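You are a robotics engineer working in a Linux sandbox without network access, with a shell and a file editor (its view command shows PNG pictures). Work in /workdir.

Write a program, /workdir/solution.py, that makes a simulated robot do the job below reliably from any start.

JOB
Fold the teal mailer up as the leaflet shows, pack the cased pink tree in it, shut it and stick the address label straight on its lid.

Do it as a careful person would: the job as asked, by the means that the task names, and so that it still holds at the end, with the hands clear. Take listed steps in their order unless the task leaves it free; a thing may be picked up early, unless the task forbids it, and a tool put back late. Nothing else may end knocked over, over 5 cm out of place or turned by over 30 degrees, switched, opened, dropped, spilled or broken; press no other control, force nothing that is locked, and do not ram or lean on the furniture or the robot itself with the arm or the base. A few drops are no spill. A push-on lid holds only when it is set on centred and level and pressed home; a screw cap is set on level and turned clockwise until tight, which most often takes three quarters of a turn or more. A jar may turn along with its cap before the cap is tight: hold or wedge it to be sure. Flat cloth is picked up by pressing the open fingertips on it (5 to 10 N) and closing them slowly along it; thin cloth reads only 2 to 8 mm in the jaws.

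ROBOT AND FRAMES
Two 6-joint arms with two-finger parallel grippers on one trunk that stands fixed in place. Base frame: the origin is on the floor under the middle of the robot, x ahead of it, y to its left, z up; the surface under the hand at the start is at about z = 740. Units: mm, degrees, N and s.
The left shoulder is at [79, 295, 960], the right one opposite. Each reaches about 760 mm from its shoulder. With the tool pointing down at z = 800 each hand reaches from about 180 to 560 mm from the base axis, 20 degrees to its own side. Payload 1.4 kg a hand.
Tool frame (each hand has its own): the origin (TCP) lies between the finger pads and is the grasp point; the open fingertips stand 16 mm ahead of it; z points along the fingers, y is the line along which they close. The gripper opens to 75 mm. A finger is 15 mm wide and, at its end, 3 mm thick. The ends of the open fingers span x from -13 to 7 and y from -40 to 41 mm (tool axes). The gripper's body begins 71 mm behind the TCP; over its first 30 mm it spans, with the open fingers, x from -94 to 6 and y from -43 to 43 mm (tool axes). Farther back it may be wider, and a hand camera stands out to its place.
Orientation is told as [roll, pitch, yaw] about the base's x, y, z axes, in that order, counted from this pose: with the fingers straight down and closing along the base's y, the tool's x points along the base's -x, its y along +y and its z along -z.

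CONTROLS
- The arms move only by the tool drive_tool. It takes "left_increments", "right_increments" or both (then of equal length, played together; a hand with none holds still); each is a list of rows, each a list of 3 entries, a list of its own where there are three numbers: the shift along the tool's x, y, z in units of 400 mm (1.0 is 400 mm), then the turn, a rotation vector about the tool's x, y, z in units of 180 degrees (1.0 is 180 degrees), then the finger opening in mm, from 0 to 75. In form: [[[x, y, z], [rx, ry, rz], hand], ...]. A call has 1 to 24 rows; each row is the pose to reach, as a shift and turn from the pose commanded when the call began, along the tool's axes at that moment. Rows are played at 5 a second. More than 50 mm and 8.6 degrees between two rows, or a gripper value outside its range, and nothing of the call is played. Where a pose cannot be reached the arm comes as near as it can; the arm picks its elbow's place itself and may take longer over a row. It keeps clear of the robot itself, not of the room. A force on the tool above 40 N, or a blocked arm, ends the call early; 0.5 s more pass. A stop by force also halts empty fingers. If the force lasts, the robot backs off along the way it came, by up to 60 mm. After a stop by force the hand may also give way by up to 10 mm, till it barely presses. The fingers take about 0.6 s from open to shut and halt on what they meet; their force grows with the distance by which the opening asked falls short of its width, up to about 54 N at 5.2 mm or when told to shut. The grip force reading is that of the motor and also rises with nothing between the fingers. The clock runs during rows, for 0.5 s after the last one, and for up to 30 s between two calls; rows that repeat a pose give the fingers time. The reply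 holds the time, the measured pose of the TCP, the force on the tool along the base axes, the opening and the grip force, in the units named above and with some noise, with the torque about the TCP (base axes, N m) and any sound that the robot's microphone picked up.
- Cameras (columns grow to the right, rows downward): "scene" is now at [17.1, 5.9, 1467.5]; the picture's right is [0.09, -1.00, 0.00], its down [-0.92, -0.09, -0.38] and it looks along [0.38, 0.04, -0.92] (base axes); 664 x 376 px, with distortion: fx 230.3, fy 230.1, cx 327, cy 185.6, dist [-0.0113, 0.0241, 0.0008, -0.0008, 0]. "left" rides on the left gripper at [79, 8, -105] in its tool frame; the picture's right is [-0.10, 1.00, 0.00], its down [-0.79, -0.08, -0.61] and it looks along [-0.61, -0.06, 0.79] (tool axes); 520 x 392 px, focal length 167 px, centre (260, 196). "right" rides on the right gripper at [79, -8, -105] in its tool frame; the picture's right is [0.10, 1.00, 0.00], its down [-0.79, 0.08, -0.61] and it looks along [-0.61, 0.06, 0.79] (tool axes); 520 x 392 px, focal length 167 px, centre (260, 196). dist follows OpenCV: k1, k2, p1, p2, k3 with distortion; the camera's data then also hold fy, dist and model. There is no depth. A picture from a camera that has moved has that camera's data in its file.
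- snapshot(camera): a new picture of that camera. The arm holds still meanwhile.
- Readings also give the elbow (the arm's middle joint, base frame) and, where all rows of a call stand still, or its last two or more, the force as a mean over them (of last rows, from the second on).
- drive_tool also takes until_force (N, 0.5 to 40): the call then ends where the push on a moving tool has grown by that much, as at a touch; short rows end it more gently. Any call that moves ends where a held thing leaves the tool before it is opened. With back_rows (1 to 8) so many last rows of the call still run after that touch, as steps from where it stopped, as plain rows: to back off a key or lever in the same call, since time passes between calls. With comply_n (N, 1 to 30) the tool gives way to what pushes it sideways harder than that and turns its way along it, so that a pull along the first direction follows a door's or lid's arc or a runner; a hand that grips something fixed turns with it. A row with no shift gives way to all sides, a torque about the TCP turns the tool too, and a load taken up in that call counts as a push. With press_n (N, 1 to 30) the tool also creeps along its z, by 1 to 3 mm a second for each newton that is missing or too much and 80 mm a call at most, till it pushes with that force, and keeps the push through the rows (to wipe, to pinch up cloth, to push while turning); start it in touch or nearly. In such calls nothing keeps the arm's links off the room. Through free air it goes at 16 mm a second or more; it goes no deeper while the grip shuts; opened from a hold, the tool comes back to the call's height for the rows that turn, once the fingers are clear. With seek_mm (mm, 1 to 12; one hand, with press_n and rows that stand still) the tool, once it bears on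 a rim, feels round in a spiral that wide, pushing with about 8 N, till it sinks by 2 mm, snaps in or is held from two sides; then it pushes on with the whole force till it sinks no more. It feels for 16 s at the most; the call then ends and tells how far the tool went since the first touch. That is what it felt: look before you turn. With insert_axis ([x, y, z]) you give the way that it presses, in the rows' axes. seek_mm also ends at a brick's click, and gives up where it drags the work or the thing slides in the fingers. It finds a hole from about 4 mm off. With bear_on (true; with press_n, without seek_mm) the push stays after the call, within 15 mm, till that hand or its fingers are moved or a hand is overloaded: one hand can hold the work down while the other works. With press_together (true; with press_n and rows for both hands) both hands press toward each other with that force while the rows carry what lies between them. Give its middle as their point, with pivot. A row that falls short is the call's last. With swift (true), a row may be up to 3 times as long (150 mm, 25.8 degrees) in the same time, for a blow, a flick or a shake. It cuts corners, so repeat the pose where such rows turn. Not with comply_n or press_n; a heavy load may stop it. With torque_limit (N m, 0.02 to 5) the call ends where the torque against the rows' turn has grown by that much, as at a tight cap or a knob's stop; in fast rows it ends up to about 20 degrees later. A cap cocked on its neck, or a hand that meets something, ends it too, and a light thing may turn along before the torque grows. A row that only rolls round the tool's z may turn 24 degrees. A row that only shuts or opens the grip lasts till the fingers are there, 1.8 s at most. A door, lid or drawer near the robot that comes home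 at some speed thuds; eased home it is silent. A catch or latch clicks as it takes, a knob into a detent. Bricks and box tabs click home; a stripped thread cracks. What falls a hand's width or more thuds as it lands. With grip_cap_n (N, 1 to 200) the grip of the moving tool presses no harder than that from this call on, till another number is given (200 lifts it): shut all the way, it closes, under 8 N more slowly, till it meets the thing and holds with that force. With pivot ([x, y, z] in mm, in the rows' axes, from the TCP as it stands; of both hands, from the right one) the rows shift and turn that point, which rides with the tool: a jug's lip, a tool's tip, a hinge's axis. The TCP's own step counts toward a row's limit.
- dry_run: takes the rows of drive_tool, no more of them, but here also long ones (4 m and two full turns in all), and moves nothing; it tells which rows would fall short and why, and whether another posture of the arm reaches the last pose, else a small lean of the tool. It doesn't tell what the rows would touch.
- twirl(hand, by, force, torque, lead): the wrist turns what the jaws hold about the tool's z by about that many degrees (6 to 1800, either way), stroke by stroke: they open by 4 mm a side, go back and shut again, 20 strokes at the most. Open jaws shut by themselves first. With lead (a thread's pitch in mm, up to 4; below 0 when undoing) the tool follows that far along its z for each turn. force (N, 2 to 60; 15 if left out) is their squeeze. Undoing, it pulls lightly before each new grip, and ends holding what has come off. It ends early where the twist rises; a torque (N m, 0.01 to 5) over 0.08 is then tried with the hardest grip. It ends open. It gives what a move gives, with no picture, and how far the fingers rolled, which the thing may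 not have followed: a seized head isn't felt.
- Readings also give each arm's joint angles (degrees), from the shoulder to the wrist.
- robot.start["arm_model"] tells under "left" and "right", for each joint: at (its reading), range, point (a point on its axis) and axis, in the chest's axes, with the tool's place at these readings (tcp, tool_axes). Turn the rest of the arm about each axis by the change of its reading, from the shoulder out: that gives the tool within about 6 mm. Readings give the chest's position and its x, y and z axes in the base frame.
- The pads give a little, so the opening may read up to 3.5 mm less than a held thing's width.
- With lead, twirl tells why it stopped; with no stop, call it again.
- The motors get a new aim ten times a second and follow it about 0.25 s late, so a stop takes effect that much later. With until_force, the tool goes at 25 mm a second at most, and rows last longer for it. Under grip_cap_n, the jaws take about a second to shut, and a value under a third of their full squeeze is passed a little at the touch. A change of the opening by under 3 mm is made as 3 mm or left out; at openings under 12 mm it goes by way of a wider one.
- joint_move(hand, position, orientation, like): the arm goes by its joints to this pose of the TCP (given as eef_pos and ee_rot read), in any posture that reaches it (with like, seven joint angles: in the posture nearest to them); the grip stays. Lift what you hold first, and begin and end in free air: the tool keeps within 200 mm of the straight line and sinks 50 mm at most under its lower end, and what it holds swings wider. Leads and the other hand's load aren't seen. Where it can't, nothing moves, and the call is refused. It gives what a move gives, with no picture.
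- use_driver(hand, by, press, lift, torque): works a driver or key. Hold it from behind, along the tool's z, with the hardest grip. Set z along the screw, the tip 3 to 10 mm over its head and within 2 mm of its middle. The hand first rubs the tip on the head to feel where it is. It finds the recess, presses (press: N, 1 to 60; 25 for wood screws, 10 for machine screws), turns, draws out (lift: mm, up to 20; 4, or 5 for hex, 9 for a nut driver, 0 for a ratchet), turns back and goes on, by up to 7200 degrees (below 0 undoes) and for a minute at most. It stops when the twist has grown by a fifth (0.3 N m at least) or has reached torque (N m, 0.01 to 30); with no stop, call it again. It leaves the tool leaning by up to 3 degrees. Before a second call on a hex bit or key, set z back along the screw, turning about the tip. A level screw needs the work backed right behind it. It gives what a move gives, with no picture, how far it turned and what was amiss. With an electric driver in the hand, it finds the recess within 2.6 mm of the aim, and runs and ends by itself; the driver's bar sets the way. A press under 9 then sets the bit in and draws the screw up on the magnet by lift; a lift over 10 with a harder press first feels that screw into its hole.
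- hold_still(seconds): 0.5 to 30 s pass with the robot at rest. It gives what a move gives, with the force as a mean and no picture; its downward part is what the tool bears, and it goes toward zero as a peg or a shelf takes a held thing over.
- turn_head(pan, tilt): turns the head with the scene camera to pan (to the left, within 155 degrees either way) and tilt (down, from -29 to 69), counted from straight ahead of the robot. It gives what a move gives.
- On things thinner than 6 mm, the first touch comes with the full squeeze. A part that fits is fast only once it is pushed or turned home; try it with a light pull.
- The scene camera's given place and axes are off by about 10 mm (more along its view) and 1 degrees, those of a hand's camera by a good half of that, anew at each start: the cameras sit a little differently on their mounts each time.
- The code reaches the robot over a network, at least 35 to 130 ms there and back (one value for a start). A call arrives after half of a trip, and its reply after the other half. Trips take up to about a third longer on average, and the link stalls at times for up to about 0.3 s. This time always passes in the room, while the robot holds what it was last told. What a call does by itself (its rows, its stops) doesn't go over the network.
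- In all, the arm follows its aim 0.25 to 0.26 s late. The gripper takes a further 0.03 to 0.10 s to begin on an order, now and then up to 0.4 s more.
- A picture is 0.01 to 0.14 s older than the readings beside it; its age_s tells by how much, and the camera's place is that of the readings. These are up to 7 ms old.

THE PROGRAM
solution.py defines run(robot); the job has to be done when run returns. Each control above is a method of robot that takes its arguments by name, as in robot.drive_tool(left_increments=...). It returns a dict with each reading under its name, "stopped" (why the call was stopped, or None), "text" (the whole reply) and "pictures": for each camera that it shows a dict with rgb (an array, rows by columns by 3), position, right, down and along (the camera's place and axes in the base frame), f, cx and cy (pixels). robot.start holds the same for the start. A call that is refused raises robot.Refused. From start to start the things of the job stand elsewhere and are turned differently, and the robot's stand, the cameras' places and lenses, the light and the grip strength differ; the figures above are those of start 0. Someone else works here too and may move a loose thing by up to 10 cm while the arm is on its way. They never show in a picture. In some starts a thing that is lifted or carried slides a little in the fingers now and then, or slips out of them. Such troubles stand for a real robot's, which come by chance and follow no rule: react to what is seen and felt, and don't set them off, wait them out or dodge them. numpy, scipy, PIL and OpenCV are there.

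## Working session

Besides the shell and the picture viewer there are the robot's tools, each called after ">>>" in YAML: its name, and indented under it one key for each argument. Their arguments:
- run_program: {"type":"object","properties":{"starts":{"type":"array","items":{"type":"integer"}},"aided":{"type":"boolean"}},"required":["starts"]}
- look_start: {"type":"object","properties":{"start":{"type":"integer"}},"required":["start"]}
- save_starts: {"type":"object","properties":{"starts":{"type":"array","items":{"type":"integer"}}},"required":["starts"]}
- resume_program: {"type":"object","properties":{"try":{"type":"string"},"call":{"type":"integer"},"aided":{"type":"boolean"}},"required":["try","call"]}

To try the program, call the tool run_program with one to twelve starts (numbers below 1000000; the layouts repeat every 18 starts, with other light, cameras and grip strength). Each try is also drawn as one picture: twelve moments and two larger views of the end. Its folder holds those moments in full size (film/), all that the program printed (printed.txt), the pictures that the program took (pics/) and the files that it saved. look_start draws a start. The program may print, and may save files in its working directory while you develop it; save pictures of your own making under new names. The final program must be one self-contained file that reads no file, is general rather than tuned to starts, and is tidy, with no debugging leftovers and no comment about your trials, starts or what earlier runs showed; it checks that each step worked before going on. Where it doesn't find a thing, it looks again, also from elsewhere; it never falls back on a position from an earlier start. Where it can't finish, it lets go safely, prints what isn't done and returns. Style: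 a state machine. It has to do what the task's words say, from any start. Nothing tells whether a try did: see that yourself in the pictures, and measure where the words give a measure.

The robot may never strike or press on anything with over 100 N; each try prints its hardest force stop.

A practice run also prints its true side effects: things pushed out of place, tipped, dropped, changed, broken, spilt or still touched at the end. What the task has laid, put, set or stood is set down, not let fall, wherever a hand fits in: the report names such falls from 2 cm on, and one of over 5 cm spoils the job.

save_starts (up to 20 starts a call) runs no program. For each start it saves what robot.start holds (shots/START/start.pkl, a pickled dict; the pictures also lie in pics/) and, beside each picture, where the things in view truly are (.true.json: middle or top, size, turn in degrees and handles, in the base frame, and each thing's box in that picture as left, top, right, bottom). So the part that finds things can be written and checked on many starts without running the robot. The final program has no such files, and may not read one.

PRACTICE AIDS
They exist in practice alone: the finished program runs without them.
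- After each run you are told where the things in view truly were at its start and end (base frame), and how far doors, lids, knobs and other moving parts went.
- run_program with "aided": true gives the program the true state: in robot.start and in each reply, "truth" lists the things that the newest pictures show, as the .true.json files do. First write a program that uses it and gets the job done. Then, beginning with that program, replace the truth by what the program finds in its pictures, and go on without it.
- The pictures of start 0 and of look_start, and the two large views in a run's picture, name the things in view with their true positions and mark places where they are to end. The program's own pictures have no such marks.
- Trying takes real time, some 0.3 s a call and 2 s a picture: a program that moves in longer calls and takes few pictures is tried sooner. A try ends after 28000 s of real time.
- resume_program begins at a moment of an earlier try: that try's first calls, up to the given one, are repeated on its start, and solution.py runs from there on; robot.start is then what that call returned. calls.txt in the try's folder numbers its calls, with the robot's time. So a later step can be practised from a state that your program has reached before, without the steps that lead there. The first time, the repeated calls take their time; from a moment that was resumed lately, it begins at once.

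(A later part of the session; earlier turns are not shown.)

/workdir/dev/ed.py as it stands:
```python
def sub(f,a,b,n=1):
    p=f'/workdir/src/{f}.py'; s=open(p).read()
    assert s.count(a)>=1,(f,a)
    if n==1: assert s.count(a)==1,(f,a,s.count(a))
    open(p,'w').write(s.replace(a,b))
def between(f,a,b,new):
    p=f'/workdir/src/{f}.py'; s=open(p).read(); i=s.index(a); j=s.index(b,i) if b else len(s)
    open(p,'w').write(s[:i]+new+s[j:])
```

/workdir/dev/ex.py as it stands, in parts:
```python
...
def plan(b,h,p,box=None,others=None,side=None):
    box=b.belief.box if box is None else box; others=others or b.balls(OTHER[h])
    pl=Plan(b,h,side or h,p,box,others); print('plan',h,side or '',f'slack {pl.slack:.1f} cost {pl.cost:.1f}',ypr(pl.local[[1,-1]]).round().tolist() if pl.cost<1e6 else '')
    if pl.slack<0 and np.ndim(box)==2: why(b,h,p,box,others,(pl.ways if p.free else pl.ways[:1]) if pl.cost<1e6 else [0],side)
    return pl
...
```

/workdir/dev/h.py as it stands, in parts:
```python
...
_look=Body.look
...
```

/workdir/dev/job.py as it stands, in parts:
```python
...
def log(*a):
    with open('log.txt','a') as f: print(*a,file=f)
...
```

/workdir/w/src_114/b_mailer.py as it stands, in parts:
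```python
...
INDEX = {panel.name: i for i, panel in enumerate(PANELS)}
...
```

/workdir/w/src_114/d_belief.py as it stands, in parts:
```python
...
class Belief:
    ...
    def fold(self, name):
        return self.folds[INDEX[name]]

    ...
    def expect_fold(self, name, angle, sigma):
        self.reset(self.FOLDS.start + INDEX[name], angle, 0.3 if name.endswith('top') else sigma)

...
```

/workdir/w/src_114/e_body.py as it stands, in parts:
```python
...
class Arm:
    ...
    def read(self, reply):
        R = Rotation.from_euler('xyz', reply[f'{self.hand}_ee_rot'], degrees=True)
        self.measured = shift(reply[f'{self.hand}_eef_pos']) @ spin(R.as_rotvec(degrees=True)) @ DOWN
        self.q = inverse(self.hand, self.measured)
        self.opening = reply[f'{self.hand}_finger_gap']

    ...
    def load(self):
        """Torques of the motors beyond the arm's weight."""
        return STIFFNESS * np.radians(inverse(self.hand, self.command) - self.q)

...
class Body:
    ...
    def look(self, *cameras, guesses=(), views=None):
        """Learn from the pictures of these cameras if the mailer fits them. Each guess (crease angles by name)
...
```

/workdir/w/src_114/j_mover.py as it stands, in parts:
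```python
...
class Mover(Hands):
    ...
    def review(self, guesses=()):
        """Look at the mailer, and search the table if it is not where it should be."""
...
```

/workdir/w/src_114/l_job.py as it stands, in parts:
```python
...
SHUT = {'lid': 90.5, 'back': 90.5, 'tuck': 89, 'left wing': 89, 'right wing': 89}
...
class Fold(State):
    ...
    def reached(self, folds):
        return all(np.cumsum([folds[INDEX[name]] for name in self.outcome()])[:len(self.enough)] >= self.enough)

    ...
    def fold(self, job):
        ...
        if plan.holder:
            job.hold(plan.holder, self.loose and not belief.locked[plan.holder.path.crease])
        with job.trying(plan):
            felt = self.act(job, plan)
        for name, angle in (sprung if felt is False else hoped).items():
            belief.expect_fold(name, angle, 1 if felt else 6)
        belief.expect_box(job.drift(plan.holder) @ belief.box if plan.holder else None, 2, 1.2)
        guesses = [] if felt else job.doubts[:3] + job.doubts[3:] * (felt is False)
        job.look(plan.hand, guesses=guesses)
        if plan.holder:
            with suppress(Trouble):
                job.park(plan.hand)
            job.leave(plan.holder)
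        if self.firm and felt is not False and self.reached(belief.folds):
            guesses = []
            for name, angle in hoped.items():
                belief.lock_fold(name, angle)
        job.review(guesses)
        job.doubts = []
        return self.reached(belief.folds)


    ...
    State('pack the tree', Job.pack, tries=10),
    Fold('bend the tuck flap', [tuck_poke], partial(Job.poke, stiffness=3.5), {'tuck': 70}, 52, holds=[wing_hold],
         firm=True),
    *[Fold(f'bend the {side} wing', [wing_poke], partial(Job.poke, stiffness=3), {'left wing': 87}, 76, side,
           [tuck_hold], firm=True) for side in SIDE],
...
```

```bash
cd /workdir; for r in 112_start22 112_start23 112_start26 112_start28 112_start54 112_start70 112_start97 113_start45 113_start47 113_start48 113_start49; do echo -n "$r: "; awk '/^## .*pack the tree True/{f=1;next} /^## .*bend the tuck/{exit} f' runs/$r/log.txt | grep "strive<poke" | grep "gap 0>0\|gap 0>-\?0" | sed 's/ rot \[[^]]*\]//' | tail -1 | cut -c1-100; awk '/^## .*bend the tuck/{f=1;next} /^## .*shut the lid/{exit} f' runs/$r/log.txt | grep -o "tuck [0-9]*/" | tr -d 'tuck /' | tr '\n' ' '; echo; done
```

```text
112_start22: 951 r [35.5 17.2 166.3] err [-1.1 0.5 -0.9] F [1 -0 -6] gap 0>0.0 40N strive<poke
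64 64 65 64 70 71 64 83 
112_start23: 804 r [33.4 21.6 164.6] err [2.3 -3.0 -2.5] F [7 1 -2] gap 0>0.0 43N strive<poke
64 65 65 64 64 64 71 72 65 64 86 86 
112_start26: 1496 r [38.5 14.6 162.9] err [3.3 -2.4 -2.3] F [8 3 -0] gap 0>0.0 39N strive<poke
65 68 68 65 70 72 65 81 81 
112_start28: 767 r [30.1 13.7 162.6] err [-5.4 -1.8 -4.6] F [-2 0 -5] gap 0>0.0 39N strive<poke
65 72 73 65 67 68 65 65 86 
112_start54: 768 r [40.0 20.0 165.5] err [6.8 -1.7 0.3] F [9 2 -1] gap 0>0.0 42N strive<poke
65 66 67 65 65 70 72 65 65 83 
112_start70: 920 l [31.6 -17.7 162.8] err [-1.1 5.9 -6.4] F [-0 -0 -4] gap 0>0.0 29N strive<poke
67 67 69 67 70 72 67 67 83 
112_start97: 964 l [27.0 -14.1 164.9] err [-5.4 9.9 -3.7] F [5 -11 -3] gap 0>0.0 39N strive<poke
65 65 67 65 72 74 
113_start45: 1070 l [36.3 -22.3 162.7] err [3.8 2.3 -5.3] F [-0 1 -5] gap 0>0.0 39N strive<poke
67 68 69 67 68 69 67 67 85 
113_start47: 779 l [34.5 -21.0 163.6] err [0.1 2.5 -5.4] F [-3 3 -6] gap 0>0.0 41N strive<poke
67 75 76 67 67 70 72 67 83 
113_start48: 924 l [35.2 -19.2 163.0] err [2.1 5.3 -5.4] F [4 -4 -2] gap 0>0.0 45N strive<poke
67 76 77 67 73 74 67 84 
113_start49: 816 r [36.8 18.7 166.1] err [1.3 -3.8 0.3] F [4 1 -4] gap 0>0.0 38N strive<poke
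63 69 69 63 71 72 63 63 84 
```

```bash
cd /workdir/dev; export OMP_NUM_THREADS=1 OPENBLAS_NUM_THREADS=1; cat t77.py | head -30; python3 t77.py '11[123]_*' | cut -c1-200; cat > t89.py <<'E'
from job import *
import re
for run in sys.argv[1:]:
    L=open(f'../runs/{run}/log.txt').read().split('\n')
    for i,l in enumerate(L):
        if re.match(r'## (\d+) shut the lid True',l):
            n=int(L[i-1].split()[0]); k=i-2
            while 'LOOK' not in L[k]: k-=1
            s,_,views,T,fr,g=pickle.load(open(f'../runs/{run}/fit{n:03d}.pkl','rb'))
            g=pickle.load(open(f'../runs/{run}/fit{int(L[k].split()[0]):03d}.pkl','rb'))[-1]
            B=s.belief
            for x in SHUT: B.expect_fold(x,SHUT[x],6)
            for x in ('lid','tuck'): B.locked[INDEX[x]]=False
            f=h._look(s,guesses=g,views=views)
            print(run,'hand',L[k].split()[3],f'{f.share:.2f}',f.good,{x:round(B.fold(x)) for x in SHUT},flush=True)
E
python3 t89.py 112_start{22,23,26,28,54,70,97} 113_start{45,47,48,49}
```

```text
"side closes: state at the look, worst lag in the raise, outcome"
import re,glob,sys
for d in sorted(sum((glob.glob('/workdir/runs/'+p) for p in sys.argv[1:]),[])):
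    L=open(d+'/log.txt').read().split('\n'); look='';pre=''; start=0
    for i,l in enumerate(L):
        if l.startswith('##'):
            if re.search(r'close the \w+ side',l):
                S='L' if 'left' in l else 'R'; h=S.lower(); seg=L[start:i]
                k=next((j for j,x in enumerate(seg) if 'close_side' in x),None)
                if k is not None:
                    looks=[x for x in L[:start+k] if 'LOOK' in x]
                    sc=[x for x in looks if 'scene' in x][-1]
                    g=lambda t:' '.join(re.findall(r'((?:'+S+r'(?:outer|top|inner|bear|fear)|back) \S+)',t)).replace(S,'')
                    errs=[abs(float(re.search(r'err \[(.*?)\]',x)[1].split()[1])) for x in seg if f' {h} [' in x and 'strive<close' in x]
                    print(d.split('/')[-1].replace('start',''),seg[k].split()[0],S,'back0',*re.findall(r'back (\S+)',sc),'|',g(looks[-1]),'| err',max(errs,default=0),len(errs),l.split()[-1])
            start=i+1
111_36 602 L back0 ?/49 | back 90/85 fear 78/71 bear ?/74 outer 12/6 top 53/52 inner 15/22 | err 8.6 9 False
111_39 579 L back0 ?/57 | back 89/88 fear 81/88 bear ?/75 outer 13/13 top 56/67 inner 17/4 | err 12.9 7 True
111_39 688 R back0 ?/87 | back 85/87 fear 82/81 bear 78/78 outer 24/25 top 54/67 inner 19/6 | err 2.3 5 True
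111_79 701 L back0 ?/52 | back 90/87 fear 81/77 bear ?/73 outer 11/6 top 52/52 inner 14/20 | err 9.1 10 False
111_79 769 L back0 ?/68 | back 90/86 fear 81/92 bear ?/76 outer 43/44 top 29/52 inner 63/39 | err 2.9 5 False
111_79 856 L back0 ?/65 | back 90/87 fear 81/79 bear ?/57 outer 49/50 top 37/52 inner 71/56 | err 3.1 5 True
111_79 940 L back0 ?/70 | back 89/88 fear 81/89 bear ?/71 outer 48/51 top 31/66 inner 72/34 | err 3.0 5 False
111_79 1025 L back0 ?/65 | back ?/88 fear 81/89 bear 85/92 outer 48/48 top 37/66 inner 71/42 | err 2.7 5 False
111_79 1094 L back0 ?/69 | back 89/89 fear 81/81 bear ?/79 outer 48/51 top 37/73 inner 72/34 | err 2.6 5 False
111_79 1205 L back0 ?/64 | back 90/89 fear 81/83 bear ?/75 outer 48/51 top 36/76 inner 71/28 | err 2.5 5 False
112_20 679 L back0 ?/48 | back 89/91 fear 75/77 bear ?/76 outer 17/17 top 57/67 inner 18/7 | err 7.5 7 True
112_20 744 R back0 ?/87 | back 90/86 fear 74/73 bear 80/83 inner 38/38 | err 4.1 5 False
112_20 827 R back0 ?/89 | back 89/89 fear 78/80 bear 80/82 inner 39/40 | err 2.4 5 False
112_20 897 R back0 ?/89 | back 89/89 fear 26/28 bear 80/84 inner 42/44 | err 3.1 5 False
112_20 986 R back0 ?/89 | back 88/89 fear 24/26 bear 80/81 inner 31/32 | err 3.2 5 False
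112_20 1055 R back0 ?/89 | back 88/89 fear 24/26 bear 80/81 inner 31/31 | err 2.8 5 False
112_20 1142 R back0 ?/89 | back 88/89 fear 24/25 bear 80/81 inner 31/31 | err 5.8 5 False
112_20 1211 R back0 ?/89 | back 87/89 fear 24/25 bear 80/80 inner 31/32 | err 5.4 5 False
112_20 1299 R back0 ?/89 | back 87/89 fear 24/25 bear 80/82 inner 31/32 | err 3.5 5 False
112_20 1367 R back0 ?/89 | back 87/88 fear 24/25 bear 80/81 inner 31/31 | err 3.7 5 False
112_22 619 L back0 ?/61 | back 88/87 fear ?/83 bear 76/80 outer 19/19 top 57/67 inner 17/6 | err 7.1 7 True
112_22 738 R back0 ?/87 | back 86/87 fear 82/85 bear 77/76 outer 23/25 top 59/67 inner 16/6 | err 3.3 6 TROUBLE
112_22 791 R back0 ?/88 | back 85/88 fear 90/75 bear ?/83 outer 90/91 top 82/80 inner 98/75 | err 2.0 5 True
112_23 548 L back0 ?/72 | back 88/89 fear 74/77 bear ?/77 outer 16/14 top 55/52 inner 20/27 | err 6.2 7 True
112_23 697 R back0 ?/85 | back 84/85 fear 82/84 bear 77/80 outer 27/28 top 53/52 inner 18/20 | err 3.1 6 True
112_26 530 L back0 ?/58 | back 90/86 fear 75/82 bear 71/72 outer 8/8 top 51/52 inner 20/19 | err 42.6 8 TROUBLE
112_26 576 L back0 ?/63 | back 91/90 fear 75/78 bear ?/71 outer 4/2 top 52/52 inner 26/26 | err 44.8 9 False
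112_26 673 L back0 ?/69 | back 88/91 fear 77/93 outer 47/-3 top 47/66 inner 64/72 | err 3.6 7 False
112_26 745 L back0 ?/71 | back 90/92 fear 76/87 bear ?/81 outer 47/48 top 47/66 inner 64/49 | err 4.5 5 False
112_26 833 L back0 ?/68 | back 89/99 fear 77/95 bear ?/-12 outer 47/19 top 46/66 inner 64/57 | err 5.4 6 True
112_26 921 L back0 ?/68 | back 89/90 fear 75/80 bear ?/84 outer 47/51 top 42/66 inner 69/45 | err 2.7 7 False
112_26 1014 L back0 ?/67 | back 89/84 fear ?/83 bear 86/0 outer 47/14 top 45/66 inner 63/50 | err 2.1 7 False
112_26 1083 L back0 ?/70 | back 90/90 fear 78/68 bear ?/104 outer 47/49 top 46/66 inner 64/52 | err 5.3 5 False
112_26 1168 L back0 ?/69 | back 90/91 fear 77/87 bear ?/74 outer 47/47 top 46/66 inner 64/43 | err 4.0 7 True
112_26 1255 L back0 ?/68 | back 90/92 fear 76/84 bear ?/86 outer 51/51 top 44/66 inner 68/44 | err 4.8 5 True
112_26 1404 R back0 ?/86 | back 83/86 fear 71/71 bear 70/69 outer 9/7 top 60/52 inner 19/31 | err 45.4 6 True
112_28 518 L back0 ?/65 | back ?/88 fear 81/81 bear 74/74 outer 16/16 top 60/67 inner 16/8 | err 11.3 7 True
112_28 658 R back0 ?/87 | back 86/87 fear 81/94 bear 76/77 outer 25/27 top 56/67 inner 13/1 | err 5.7 6 True
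112_54 547 L back0 ?/55 | back 89/89 fear 80/84 bear 75/76 outer 16/14 top 53/67 inner 20/5 | err 8.5 8 True
112_54 666 R back0 ?/86 | back 86/86 fear 80/85 bear 77/78 outer 20/20 top 56/67 inner 17/6 | err 1.6 5 True
112_70 690 L back0 ?/56 | back 88/87 fear 76/87 bear ?/77 outer 19/20 top 58/52 inner 15/20 | err 7.1 8 True
112_70 810 R back0 ?/87 | back 84/87 fear 82/88 bear 76/82 outer 24/25 top 56/26 inner 14/47 | err 2.9 6 True
112_97 709 L back0 ?/62 | back 89/87 fear 78/81 bear ?/76 outer 16/16 top 60/67 inner 14/6 | err 12.2 8 TROUBLE
112_97 831 R back0 ?/87 | back 84/87 fear 84/94 bear 74/77 outer 26/28 top 56/67 inner 15/3 | err 3.2 5 True
113_45 801 L back0 ?/63 | back 61/60 fear 81/86 bear 76/76 outer 24/24 top 55/52 inner 15/18 | err 2.2 5 True
113_45 933 R back0 ?/87 | back 85/87 fear 84/97 bear 75/71 outer 26/28 top 60/67 inner 14/7 | err 2.6 5 True
113_47 525 L back0 ?/53 | back 52/53 fear 76/77 bear 75/75 outer 27/26 top 57/67 inner 14/5 | err 2.8 5 True
113_47 672 R back0 ?/85 | back 84/85 fear 81/82 bear 77/78 outer 24/25 top 54/52 inner 13/14 | err 2.7 6 True
113_48 617 L back0 ?/63 | back 61/59 fear 81/79 bear 76/79 outer 23/22 top 60/67 inner 17/10 | err 20.0 6 True
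113_48 766 R back0 ?/85 | back 84/85 fear 84/91 bear 75/76 outer 26/25 top 50/67 inner 20/2 | err 4.6 6 True
113_49 580 L back0 ?/62 | back 61/62 fear 80/80 bear 75/75 outer 24/23 top 58/67 inner 17/9 | err 1.8 5 True
113_49 701 R back0 ?/87 | back 85/87 fear 83/88 bear 76/78 outer 22/21 top 42/67 inner 20/-3 | err 3.4 6 True
112_start22 hand 0.87 0.83 True {'lid': 94, 'back': 88, 'tuck': 119, 'left wing': 89, 'right wing': 89}
112_start23 hand 0.86 0.77 True {'lid': 93, 'back': 90, 'tuck': 89, 'left wing': 89, 'right wing': 89}
112_start26 hand 0.95 0.76 True {'lid': 100, 'back': 87, 'tuck': 89, 'left wing': 89, 'right wing': 89}
112_start28 hand 0.98 0.76 True {'lid': 91, 'back': 90, 'tuck': 88, 'left wing': 89, 'right wing': 89}
112_start54 hand 0.74 0.81 True {'lid': 97, 'back': 88, 'tuck': 89, 'left wing': 89, 'right wing': 89}
112_start70 hand 0.07 0.84 True {'lid': 89, 'back': 88, 'tuck': 104, 'left wing': 89, 'right wing': 89}
112_start97 hand 0.94 0.68 True {'lid': 135, 'back': 90, 'tuck': 89, 'left wing': 89, 'right wing': 89}
113_start45 hand 0.34 0.81 True {'lid': 92, 'back': 90, 'tuck': 89, 'left wing': 89, 'right wing': 89}
113_start47 hand 0.84 0.75 True {'lid': 128, 'back': 89, 'tuck': 120, 'left wing': 90, 'right wing': 92}
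113_start48 hand 0.97 0.87 True {'lid': 92, 'back': 91, 'tuck': 89, 'left wing': 89, 'right wing': 89}
113_start49 hand 0.93 0.81 True {'lid': 90, 'back': 92, 'tuck': 89, 'left wing': 89, 'right wing': 89}
```

```bash
cd /workdir/dev; cat > /tmp/e5.py <<'E'
import sys; sys.path.insert(0,'/workdir/dev')
from ed import *
sub('l_job',"""        job.look(plan.hand, guesses=guesses)
""","""        seen = job.look(plan.hand, guesses=guesses).good
""")
sub('l_job',"""        if self.firm and felt is not False and self.reached(belief.folds):
""","""        if self.firm and felt is None and not seen:
            job.review(guesses)
        if self.firm and felt is not False and self.reached(belief.folds):
""")
sub('l_job',"""{'tuck': 70}, 52, holds=[wing_hold],
         firm=True),""","""{'tuck': 66}, 56, holds=[wing_hold]),""")
sub('l_job',"{'left wing': 87}, 76","{'left wing': 89}, 76")
E
python3 /tmp/e5.py; cd ..; ls runs/114_start115/pics | grep -E "^[6-9][0-9]{2}.*png" | sed 's/.png//' | tr '\n' ' '; echo;  ls runs/114_start65/pics | grep -E "^[5-8][0-9]{2}.*png" | sed 's/.png//' | tr '\n' ' '
```

```text
600_left 601_right 604_left 611_right 626_right 631_scene 632_left 633_right 636_right 646_left 653_left 666_left 672_scene 673_left 674_right 676_right 684_left 697_left 715_scene 716_left 717_right 720_right 727_left 738_left 769_scene 770_left 771_right 774_left 789_scene 790_left 791_right 794_right 802_left 816_left 843_left 849_scene 850_left 851_right 854_left 864_right 871_right 886_right 892_scene 893_left 894_right 896_left 908_right 938_right 945_scene 946_left 947_right 948_scene 949_scene 951_left 967_scene 968_left 969_right 973_left 989_scene 990_left 991_right 992_scene 995_left 
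500_right 504_scene 505_left 506_right 508_left 513_right 529_right 533_scene 534_left 535_right 538_right 548_left 553_left 567_left 573_scene 574_left 575_right 577_right 585_left 594_left 613_scene 614_left 615_right 618_right 625_left 638_left 667_scene 668_left 669_right 672_right 687_scene 688_left 689_right 691_right 699_left 713_left 758_left 764_scene 765_left 766_right 769_left 779_scene 780_left 781_right 784_left 799_scene 800_left 801_right 803_left 812_right 819_right 833_right 839_scene 840_left 841_right 843_left 852_right 884_right 891_scene 892_left 893_right 894_scene 895_scene 897_left 
```

```bash
cd /workdir; ls; wc -l src/*.py solution.py; ls runs | tail -20; ls w | tail -30
```

```text
dev
pics
runs
shots
solution.py
src
start0
w
   237 src/a_geom.py
   102 src/b_mailer.py
   312 src/c_sight.py
   100 src/d_belief.py
   193 src/dd_room.py
   354 src/e_body.py
   227 src/f_plan.py
   305 src/g_paths.py
   346 src/h_hands.py
   133 src/i_case.py
   211 src/j_mover.py
    84 src/k_label.py
   310 src/l_job.py
  2918 solution.py
  5832 total
111_start36
111_start39
111_start52
111_start79
112_start20
112_start22
112_start23
112_start26
112_start28
112_start54
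112_start70
112_start97
113_start45
113_start47
113_start48
113_start49
114_start115
114_start51
114_start53
114_start65
m3.txt
m4.txt
m5.txt
m6.txt
m7.txt
m8.txt
m9.txt
r_new.txt
r_old.txt
scenes0.png
scenes1.png
scenes2.png
sol_114.py
src_106
src_107
src_111
src_112
src_113
src_114
src_before_job
src_before_multi
src_ctx10
src_ctx11
src_ctx12a
src_ctx12b
src_ctx9
src_run105
treeviews.pkl
v.png
z0.png
```

```bash
cd /workdir; cat src/l_job.py
```

```text
from collections import Counter
from functools import partial
from k_label import *

# ---------------------------------------------------------------------------
# The state machine
# ---------------------------------------------------------------------------

SHUT = {'lid': 90.5, 'back': 90.5, 'tuck': 89, 'left wing': 89, 'right wing': 89}


def on_side(side, angles):
    """Crease angles that are written for the left side, by their names on this one."""
    return {PANELS[SAME_SIDE[side][INDEX[name]]].name: angle for name, angle in angles.items()}


class State:
    """A state's work tells whether it has succeeded; then the next state follows. Otherwise the machine stays,
    or goes back to do the states named in `redo` once more, until the state's tries are used up. From a sequel
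    it goes back to the fold before, if that has come undone."""

    def __init__(self, name, work, tries=9, redo=(), sequel=False, optional=False):
        self.name, self.work, self.tries = name, work, tries
        self.redo, self.sequel, self.optional = redo, sequel, optional


class Fold(State):
    """A hand acts along a path until the first crease of those that it leaves bent has come far enough (a second
    figure is for the sum of the first two). Firm creases stay as they are from then on. With `loose`, the act itself
    tightens a hold that moves a wall."""

    def __init__(self, name, makers, act, leaves, enough, side=None, holds=(), firm=False, loose=False, **more):
        super().__init__(name, self.fold, **more)
        self.makers, self.act, self.leaves, self.enough = makers, act, leaves, np.ravel(enough)
        self.sides, self.holds, self.firm, self.loose = [side] if side else list(SIDE), holds, firm, loose

    def outcome(self, side=None):
        return on_side(side or self.sides[0], self.leaves)

    def reached(self, folds):
        return all(np.cumsum([folds[INDEX[name]] for name in self.outcome()])[:len(self.enough)] >= self.enough)

    def options(self, folds):
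        paths = [(side, make(folds[SAME_SIDE[side]])) for side in self.sides for make in self.makers]
        return [Option(side, side, path, folds, self.holds) for side, path in paths if path]

    def fold(self, job):
        belief = job.belief
        if self.reached(belief.folds) and self.name not in job.redo:
            return True
        job.redo.discard(self.name)
        plan = job.arrange(lambda: self.options(belief.folds), job.outlook())
        hoped = self.outcome(plan.side)
        before = {name: belief.fold(name) for name in hoped}
        bends = plan.path.folds.max(0)[SAME_SIDE[plan.side]]
        sprung = {name: max(before[name], rest_angle(bends[INDEX[name]])) for name in hoped}
        if not self.firm:
            crease = PANELS[SAME_SIDE[plan.side][plan.path.crease]].name
            hoped[crease] = min(hoped[crease], sprung[crease])
        job.doubts = [before, {name: (before[name] + hoped[name]) / 2 for name in hoped}, sprung, hoped]
        if plan.holder:
            job.hold(plan.holder, self.loose and not belief.locked[plan.holder.path.crease])
        with job.trying(plan):
            felt = self.act(job, plan)
        for name, angle in (sprung if felt is False else hoped).items():
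            belief.expect_fold(name, angle, 1 if felt else 6)
        belief.expect_box(job.drift(plan.holder) @ belief.box if plan.holder else None, 2, 1.2)
        guesses = [] if felt else job.doubts[:3] + job.doubts[3:] * (felt is False)
        seen = job.look(plan.hand, guesses=guesses).good
        if plan.holder:
            with suppress(Trouble):
                job.park(plan.hand)
            job.leave(plan.holder)
        if self.firm and felt is None and not seen:
            job.review(guesses)
        if self.firm and felt is not False and self.reached(belief.folds):
            guesses = []
            for name, angle in hoped.items():
                belief.lock_fold(name, angle)
        job.review(guesses)
        job.doubts = []
        return self.reached(belief.folds)


class Job(Labeller):
    def __init__(self, robot):
        super().__init__(robot)
        self.index, self.failures, self.doubts, self.redo = 0, Counter(), [], set()

    def run(self):
        while self.index < len(STATES):
            state = STATES[self.index]
            try:
                worked = state.work(self)
            except Trouble as trouble:
                print(f'{state.name}: {trouble}')
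                worked = False
                self.recover()
            if not worked:
                self.failures[state.name] += 1
                self.mishaps.append(spot(self.belief.box))
            spent = self.failures[state.name] >= state.tries
            if worked or spent and state.optional:
                self.index, self.shunned, self.mishaps = self.index + 1, [], []
            elif spent:
                print('Not done:', '; '.join(state.name for state in STATES[self.index:]))
                return
            elif state.redo:
                self.index, self.redo = [state.name for state in STATES].index(state.redo[0]), set(state.redo)
            elif state.sequel and not STATES[self.index - 1].reached(self.belief.folds):
                self.index -= 1
        print('The mailer is folded, packed, shut and labelled.')

    def recover(self):
        """Let go, first with the hand that presses less, and see how things stand."""
        for hand in sorted(SIDE, key=lambda hand: -self.arms[hand].force[2]):
            self.back_off(hand)
            with suppress(Trouble):
                self.park(hand)
        self.belief.expect_box(None, 6, 4)
        with suppress(Trouble):
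            self.review(self.doubts)
        self.doubts = []

    def outlook(self):
        """The options of the next few folds, for the creases as they will then stand."""
        folds = self.belief.folds
        for i, state in enumerate(STATES[self.index:self.index + 6]):
            if isinstance(state, Fold) and not state.reached(folds):
                if i:
                    yield state.options(folds)
                folds = creased(folds, **state.outcome())

    def mount_cameras(self):
        """Find where the hands' cameras sit."""
        for hand, s in SIDE.items():
            arm, best = self.arms[hand], 0
            for y, pitch in ((250, -45), (150, -25), (330, -10)):
                if best < 0.8:
                    self.travel(hand, posed((420, s * y, 1020), pitch=pitch))
                    shots = []
                    for gap in (0, 40, 75):
                        self.grip(hand, gap)
                        shots.append((self.snapshot(hand), arm.opening))
                    mount, share = fit_mount(arm.given_mount, shots)
                    if share > best:
                        arm.mount, best = mount, share
            self.park(hand)
            if best < 0.5:
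                return False
        return True

    def survey(self):
        """Find the mailer, and look at it from many sides, which shows how the arms truly stand."""
        view, camera = self.overview()
        self.room = Room(view, camera)
        self.belief.expect_box(find_mailer(view, camera, self.belief.folds, self.both_arms()), 8, 4)
        if not self.look(views={'scene': view}).good:
            return False
        middle = apply(self.belief.box, (30, 0, 0))
        for hand, s in SIDE.items():
            for x, y, z, yaw, pitch, roll in ((20, 60, 150, -20, -10, 0), (-20, 60, 110, -80, -15, 20),
                                              (0, 30, 100, -80, -15, -25), (20, 40, 90, 30, -10, -20),
                                              (30, 0, 80, -20, -30, 25), (-40, 90, 90, -120, 0, 0)):
                poses = posed(middle + (x, s * y, z) + grid((0, 50, 100), (0, s * 70), (0, 40)), s * yaw, pitch, s * roll)
                q = self.belief.joints(hand, poses)
                fine = (joint_margin(q) > 5) & (self.clearance(hand, q, 75).min(-1) > 15)
                if fine.any():
                    self.travel(hand, poses[fine.argmax()], 75)
                    self.look(hand)
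            self.park(hand)
        self.review()
        self.room = Room(*self.overview())
        for name in FINDERS:
            if getattr(self.room, name) is None:
                self.seek(name)
        return self.room.tree is not None and self.room.feeder is not None

    def clear_table(self):
        """Set the case aside, if that makes room for the work."""
        if self.room.tree is None and not self.seek('tree'):
            return False
        places = self.lay_bys()
        self.set_aside(places[self.remoteness(places) > self.remoteness(self.room.tree) + 50])
        return True

    def seat_side(self, side):
        """A side that has closed without a click is pressed home."""
        if not self.clicked:
            plan = self.arrange(lambda: [Option(hand, side, side_press(self.folds(side)), self.belief.folds)
                                         for hand in SIDE])
            with self.trying(plan):
                self.press_home(plan)
            self.belief.expect_box(None, 2, 1)
            self.review()
        seated, self.clicked = self.clicked, False
        if seated:
            for name, angle in on_side(side, CLOSED_SIDE).items():
                self.belief.lock_fold(name, angle)
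        return seated

    def packed(self):
        view, camera = self.overview()
        near = spot(self.belief.box @ PACKED) + grid(*2 * [np.arange(-24, 25, 8)], (-10, 0, 10, 170, 180, 190))
        return TREE_IN_MAILER.find(Tints(view), camera, near) is not None

    def pack(self):
        """A case that will not go in from where it lies is first brought to a handier place."""
        if not self.packed():
            if not self.seek('tree'):
                return False
            if len(self.mishaps) % 2:
                places = self.lay_bys()
                self.set_aside(places[np.argsort(norm(places[:, :2, 3] - HANDY))])
            path = partial(case_path, target=PACKED)
            self.arrange(lambda: self.deliveries('tree', path, 2, self.belief.folds), self.outlook())
            self.move_case(self.belief.box @ PACKED)
            self.belief.expect_box(None, 2, 1)
            self.review()
        self.room.tree = None
        return self.packed()

    def line_up(self):
        """Once it is shut the mailer cannot be steered, so it has to lie well for the label too."""
        def jobs():
            shut = creased(self.belief.folds, **SHUT)
            return STATES[self.index + 1].options(self.belief.folds), self.deliveries('feeder', label_path, 3, shut)

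        def fine():
            return all(self.cast(options, self.belief.box, -0.5) for options in jobs())

        if not fine():
            first, second = jobs()
            self.bring(self.best_spot(first, [second]))
        return fine()

    def label_on_lid(self):
        """The pose of the label on the lid, in the mailer's frame, or None."""
        view, camera = self.overview()
        near = spot(self.belief.box @ STUCK) + grid(*2 * [np.arange(-32, 33, 8)], np.arange(-20, 21, 10))
        found = LABEL_ON_LID.find(Tints(view), camera, near)
        return None if found is None else shift(0, 0, WALL) @ inv(self.belief.box) @ found

    def label(self):
        if self.label_on_lid() is None:
            seen = self.see_label() if self.room.feeder is not None else None
            if seen is None:
                self.seek('feeder')
                return False
            self.room.feeder = seen
            plan = self.errand('feeder', label_path, 3)
            if plan is None:
                raise Trouble('no hand can bring the label')
            with self.trying(plan):
                self.take_label(plan)
                self.lay_label(plan)
        return self.label_on_lid() is not None

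    def smooth(self):
        folds, label = self.belief.folds, self.label_on_lid()
        if label is None:
            return False
        plan = self.cast([Option(hand, 'left', dab_path(folds, label), folds) for hand in SIDE], self.belief.box, -2)
        if plan is None:
            raise Trouble('no hand can press on the label')
        with self.trying(plan):
            self.dab(plan)
        self.review()
        return self.label_on_lid() is not None


def back_rolls(last):
    """A maker for rolls of the back wall up to an angle, while that is a gain."""
    return lambda folds: back_roll(folds, last) if rest_angle(last) > folds[INDEX['back']] + 12 else None


ANY_HOLD = [partial(fingertip_hold, gap=gap) for gap in (64, 44, 0)] + [front_hold]
CLOSED_SIDE = {'left inner': 100, 'left top': 80, 'left outer': 89.6, 'left front ear': 89.5, 'left back ear': 89.5,
               'front': 89, 'back': 85.5}
STATES = [
    State('find where the cameras sit', Job.mount_cameras, tries=2),
    State('survey the table', Job.survey),
    State('make room', Job.clear_table, tries=3, optional=True),
    *[Fold(f'lift the {side} edge', [side_pinch], Job.pinch, {'left inner': 24}, 14, side) for side in SIDE],
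    Fold('crease the front wall', [front_pinch], Job.pinch, {'front': 40}, 31, holds=ANY_HOLD),
    Fold('raise the front wall', [front_roll], Job.roll, {'front': 79}, 66, sequel=True),
    Fold('crease the back wall', [back_pinch], Job.pinch, {'back': 12}, 8, holds=ANY_HOLD),
    Fold('raise the back wall', [back_rolls(last) for last in (138, 126, 114)], partial(Job.roll, stiffness=3.4),
         {'back': 74, 'lid': 3, 'left wing': 5}, 52, holds=ANY_HOLD, sequel=True),
    *[Fold(f'fold in the {side} {wall} ear', [partial(ear_poke, wall=wall)], partial(Job.poke, stiffness=1.7),
           {f'left {wall} ear': 79}, 66, side, ANY_HOLD) for side in SIDE for wall in ('back', 'front')],
    *[state for side in SIDE for state in (
        Fold(f'crease the top of the {side} side', [top_roll], Job.roll_top,
             {'left top': 52, 'left inner': 20, 'left outer': 24}, (20, 54), side, [front_hold]),
        Fold(f'close the {side} side', [side_close], Job.close_side, CLOSED_SIDE, 92, side, [side_hold], firm=True,
             loose=True),
        State(f'press the {side} side home', partial(Job.seat_side, side=side), redo=[f'close the {side} side']))],
    State('pack the tree', Job.pack, tries=10),
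    Fold('bend the tuck flap', [tuck_poke], partial(Job.poke, stiffness=3.5), {'tuck': 66}, 56, holds=[wing_hold]),
    *[Fold(f'bend the {side} wing', [wing_poke], partial(Job.poke, stiffness=3), {'left wing': 89}, 76, side,
           [tuck_hold], firm=True) for side in SIDE],
    State('line the mailer up', Job.line_up, tries=3, optional=True),
    Fold('shut the lid', [lid_close], Job.close_lid, SHUT, 82, firm=True,
         redo=['bend the left wing', 'bend the right wing']),
    State('lay the label on the lid', Job.label),
    State('press the label down', Job.smooth)]


def run(robot):
    Job(robot).run()
```

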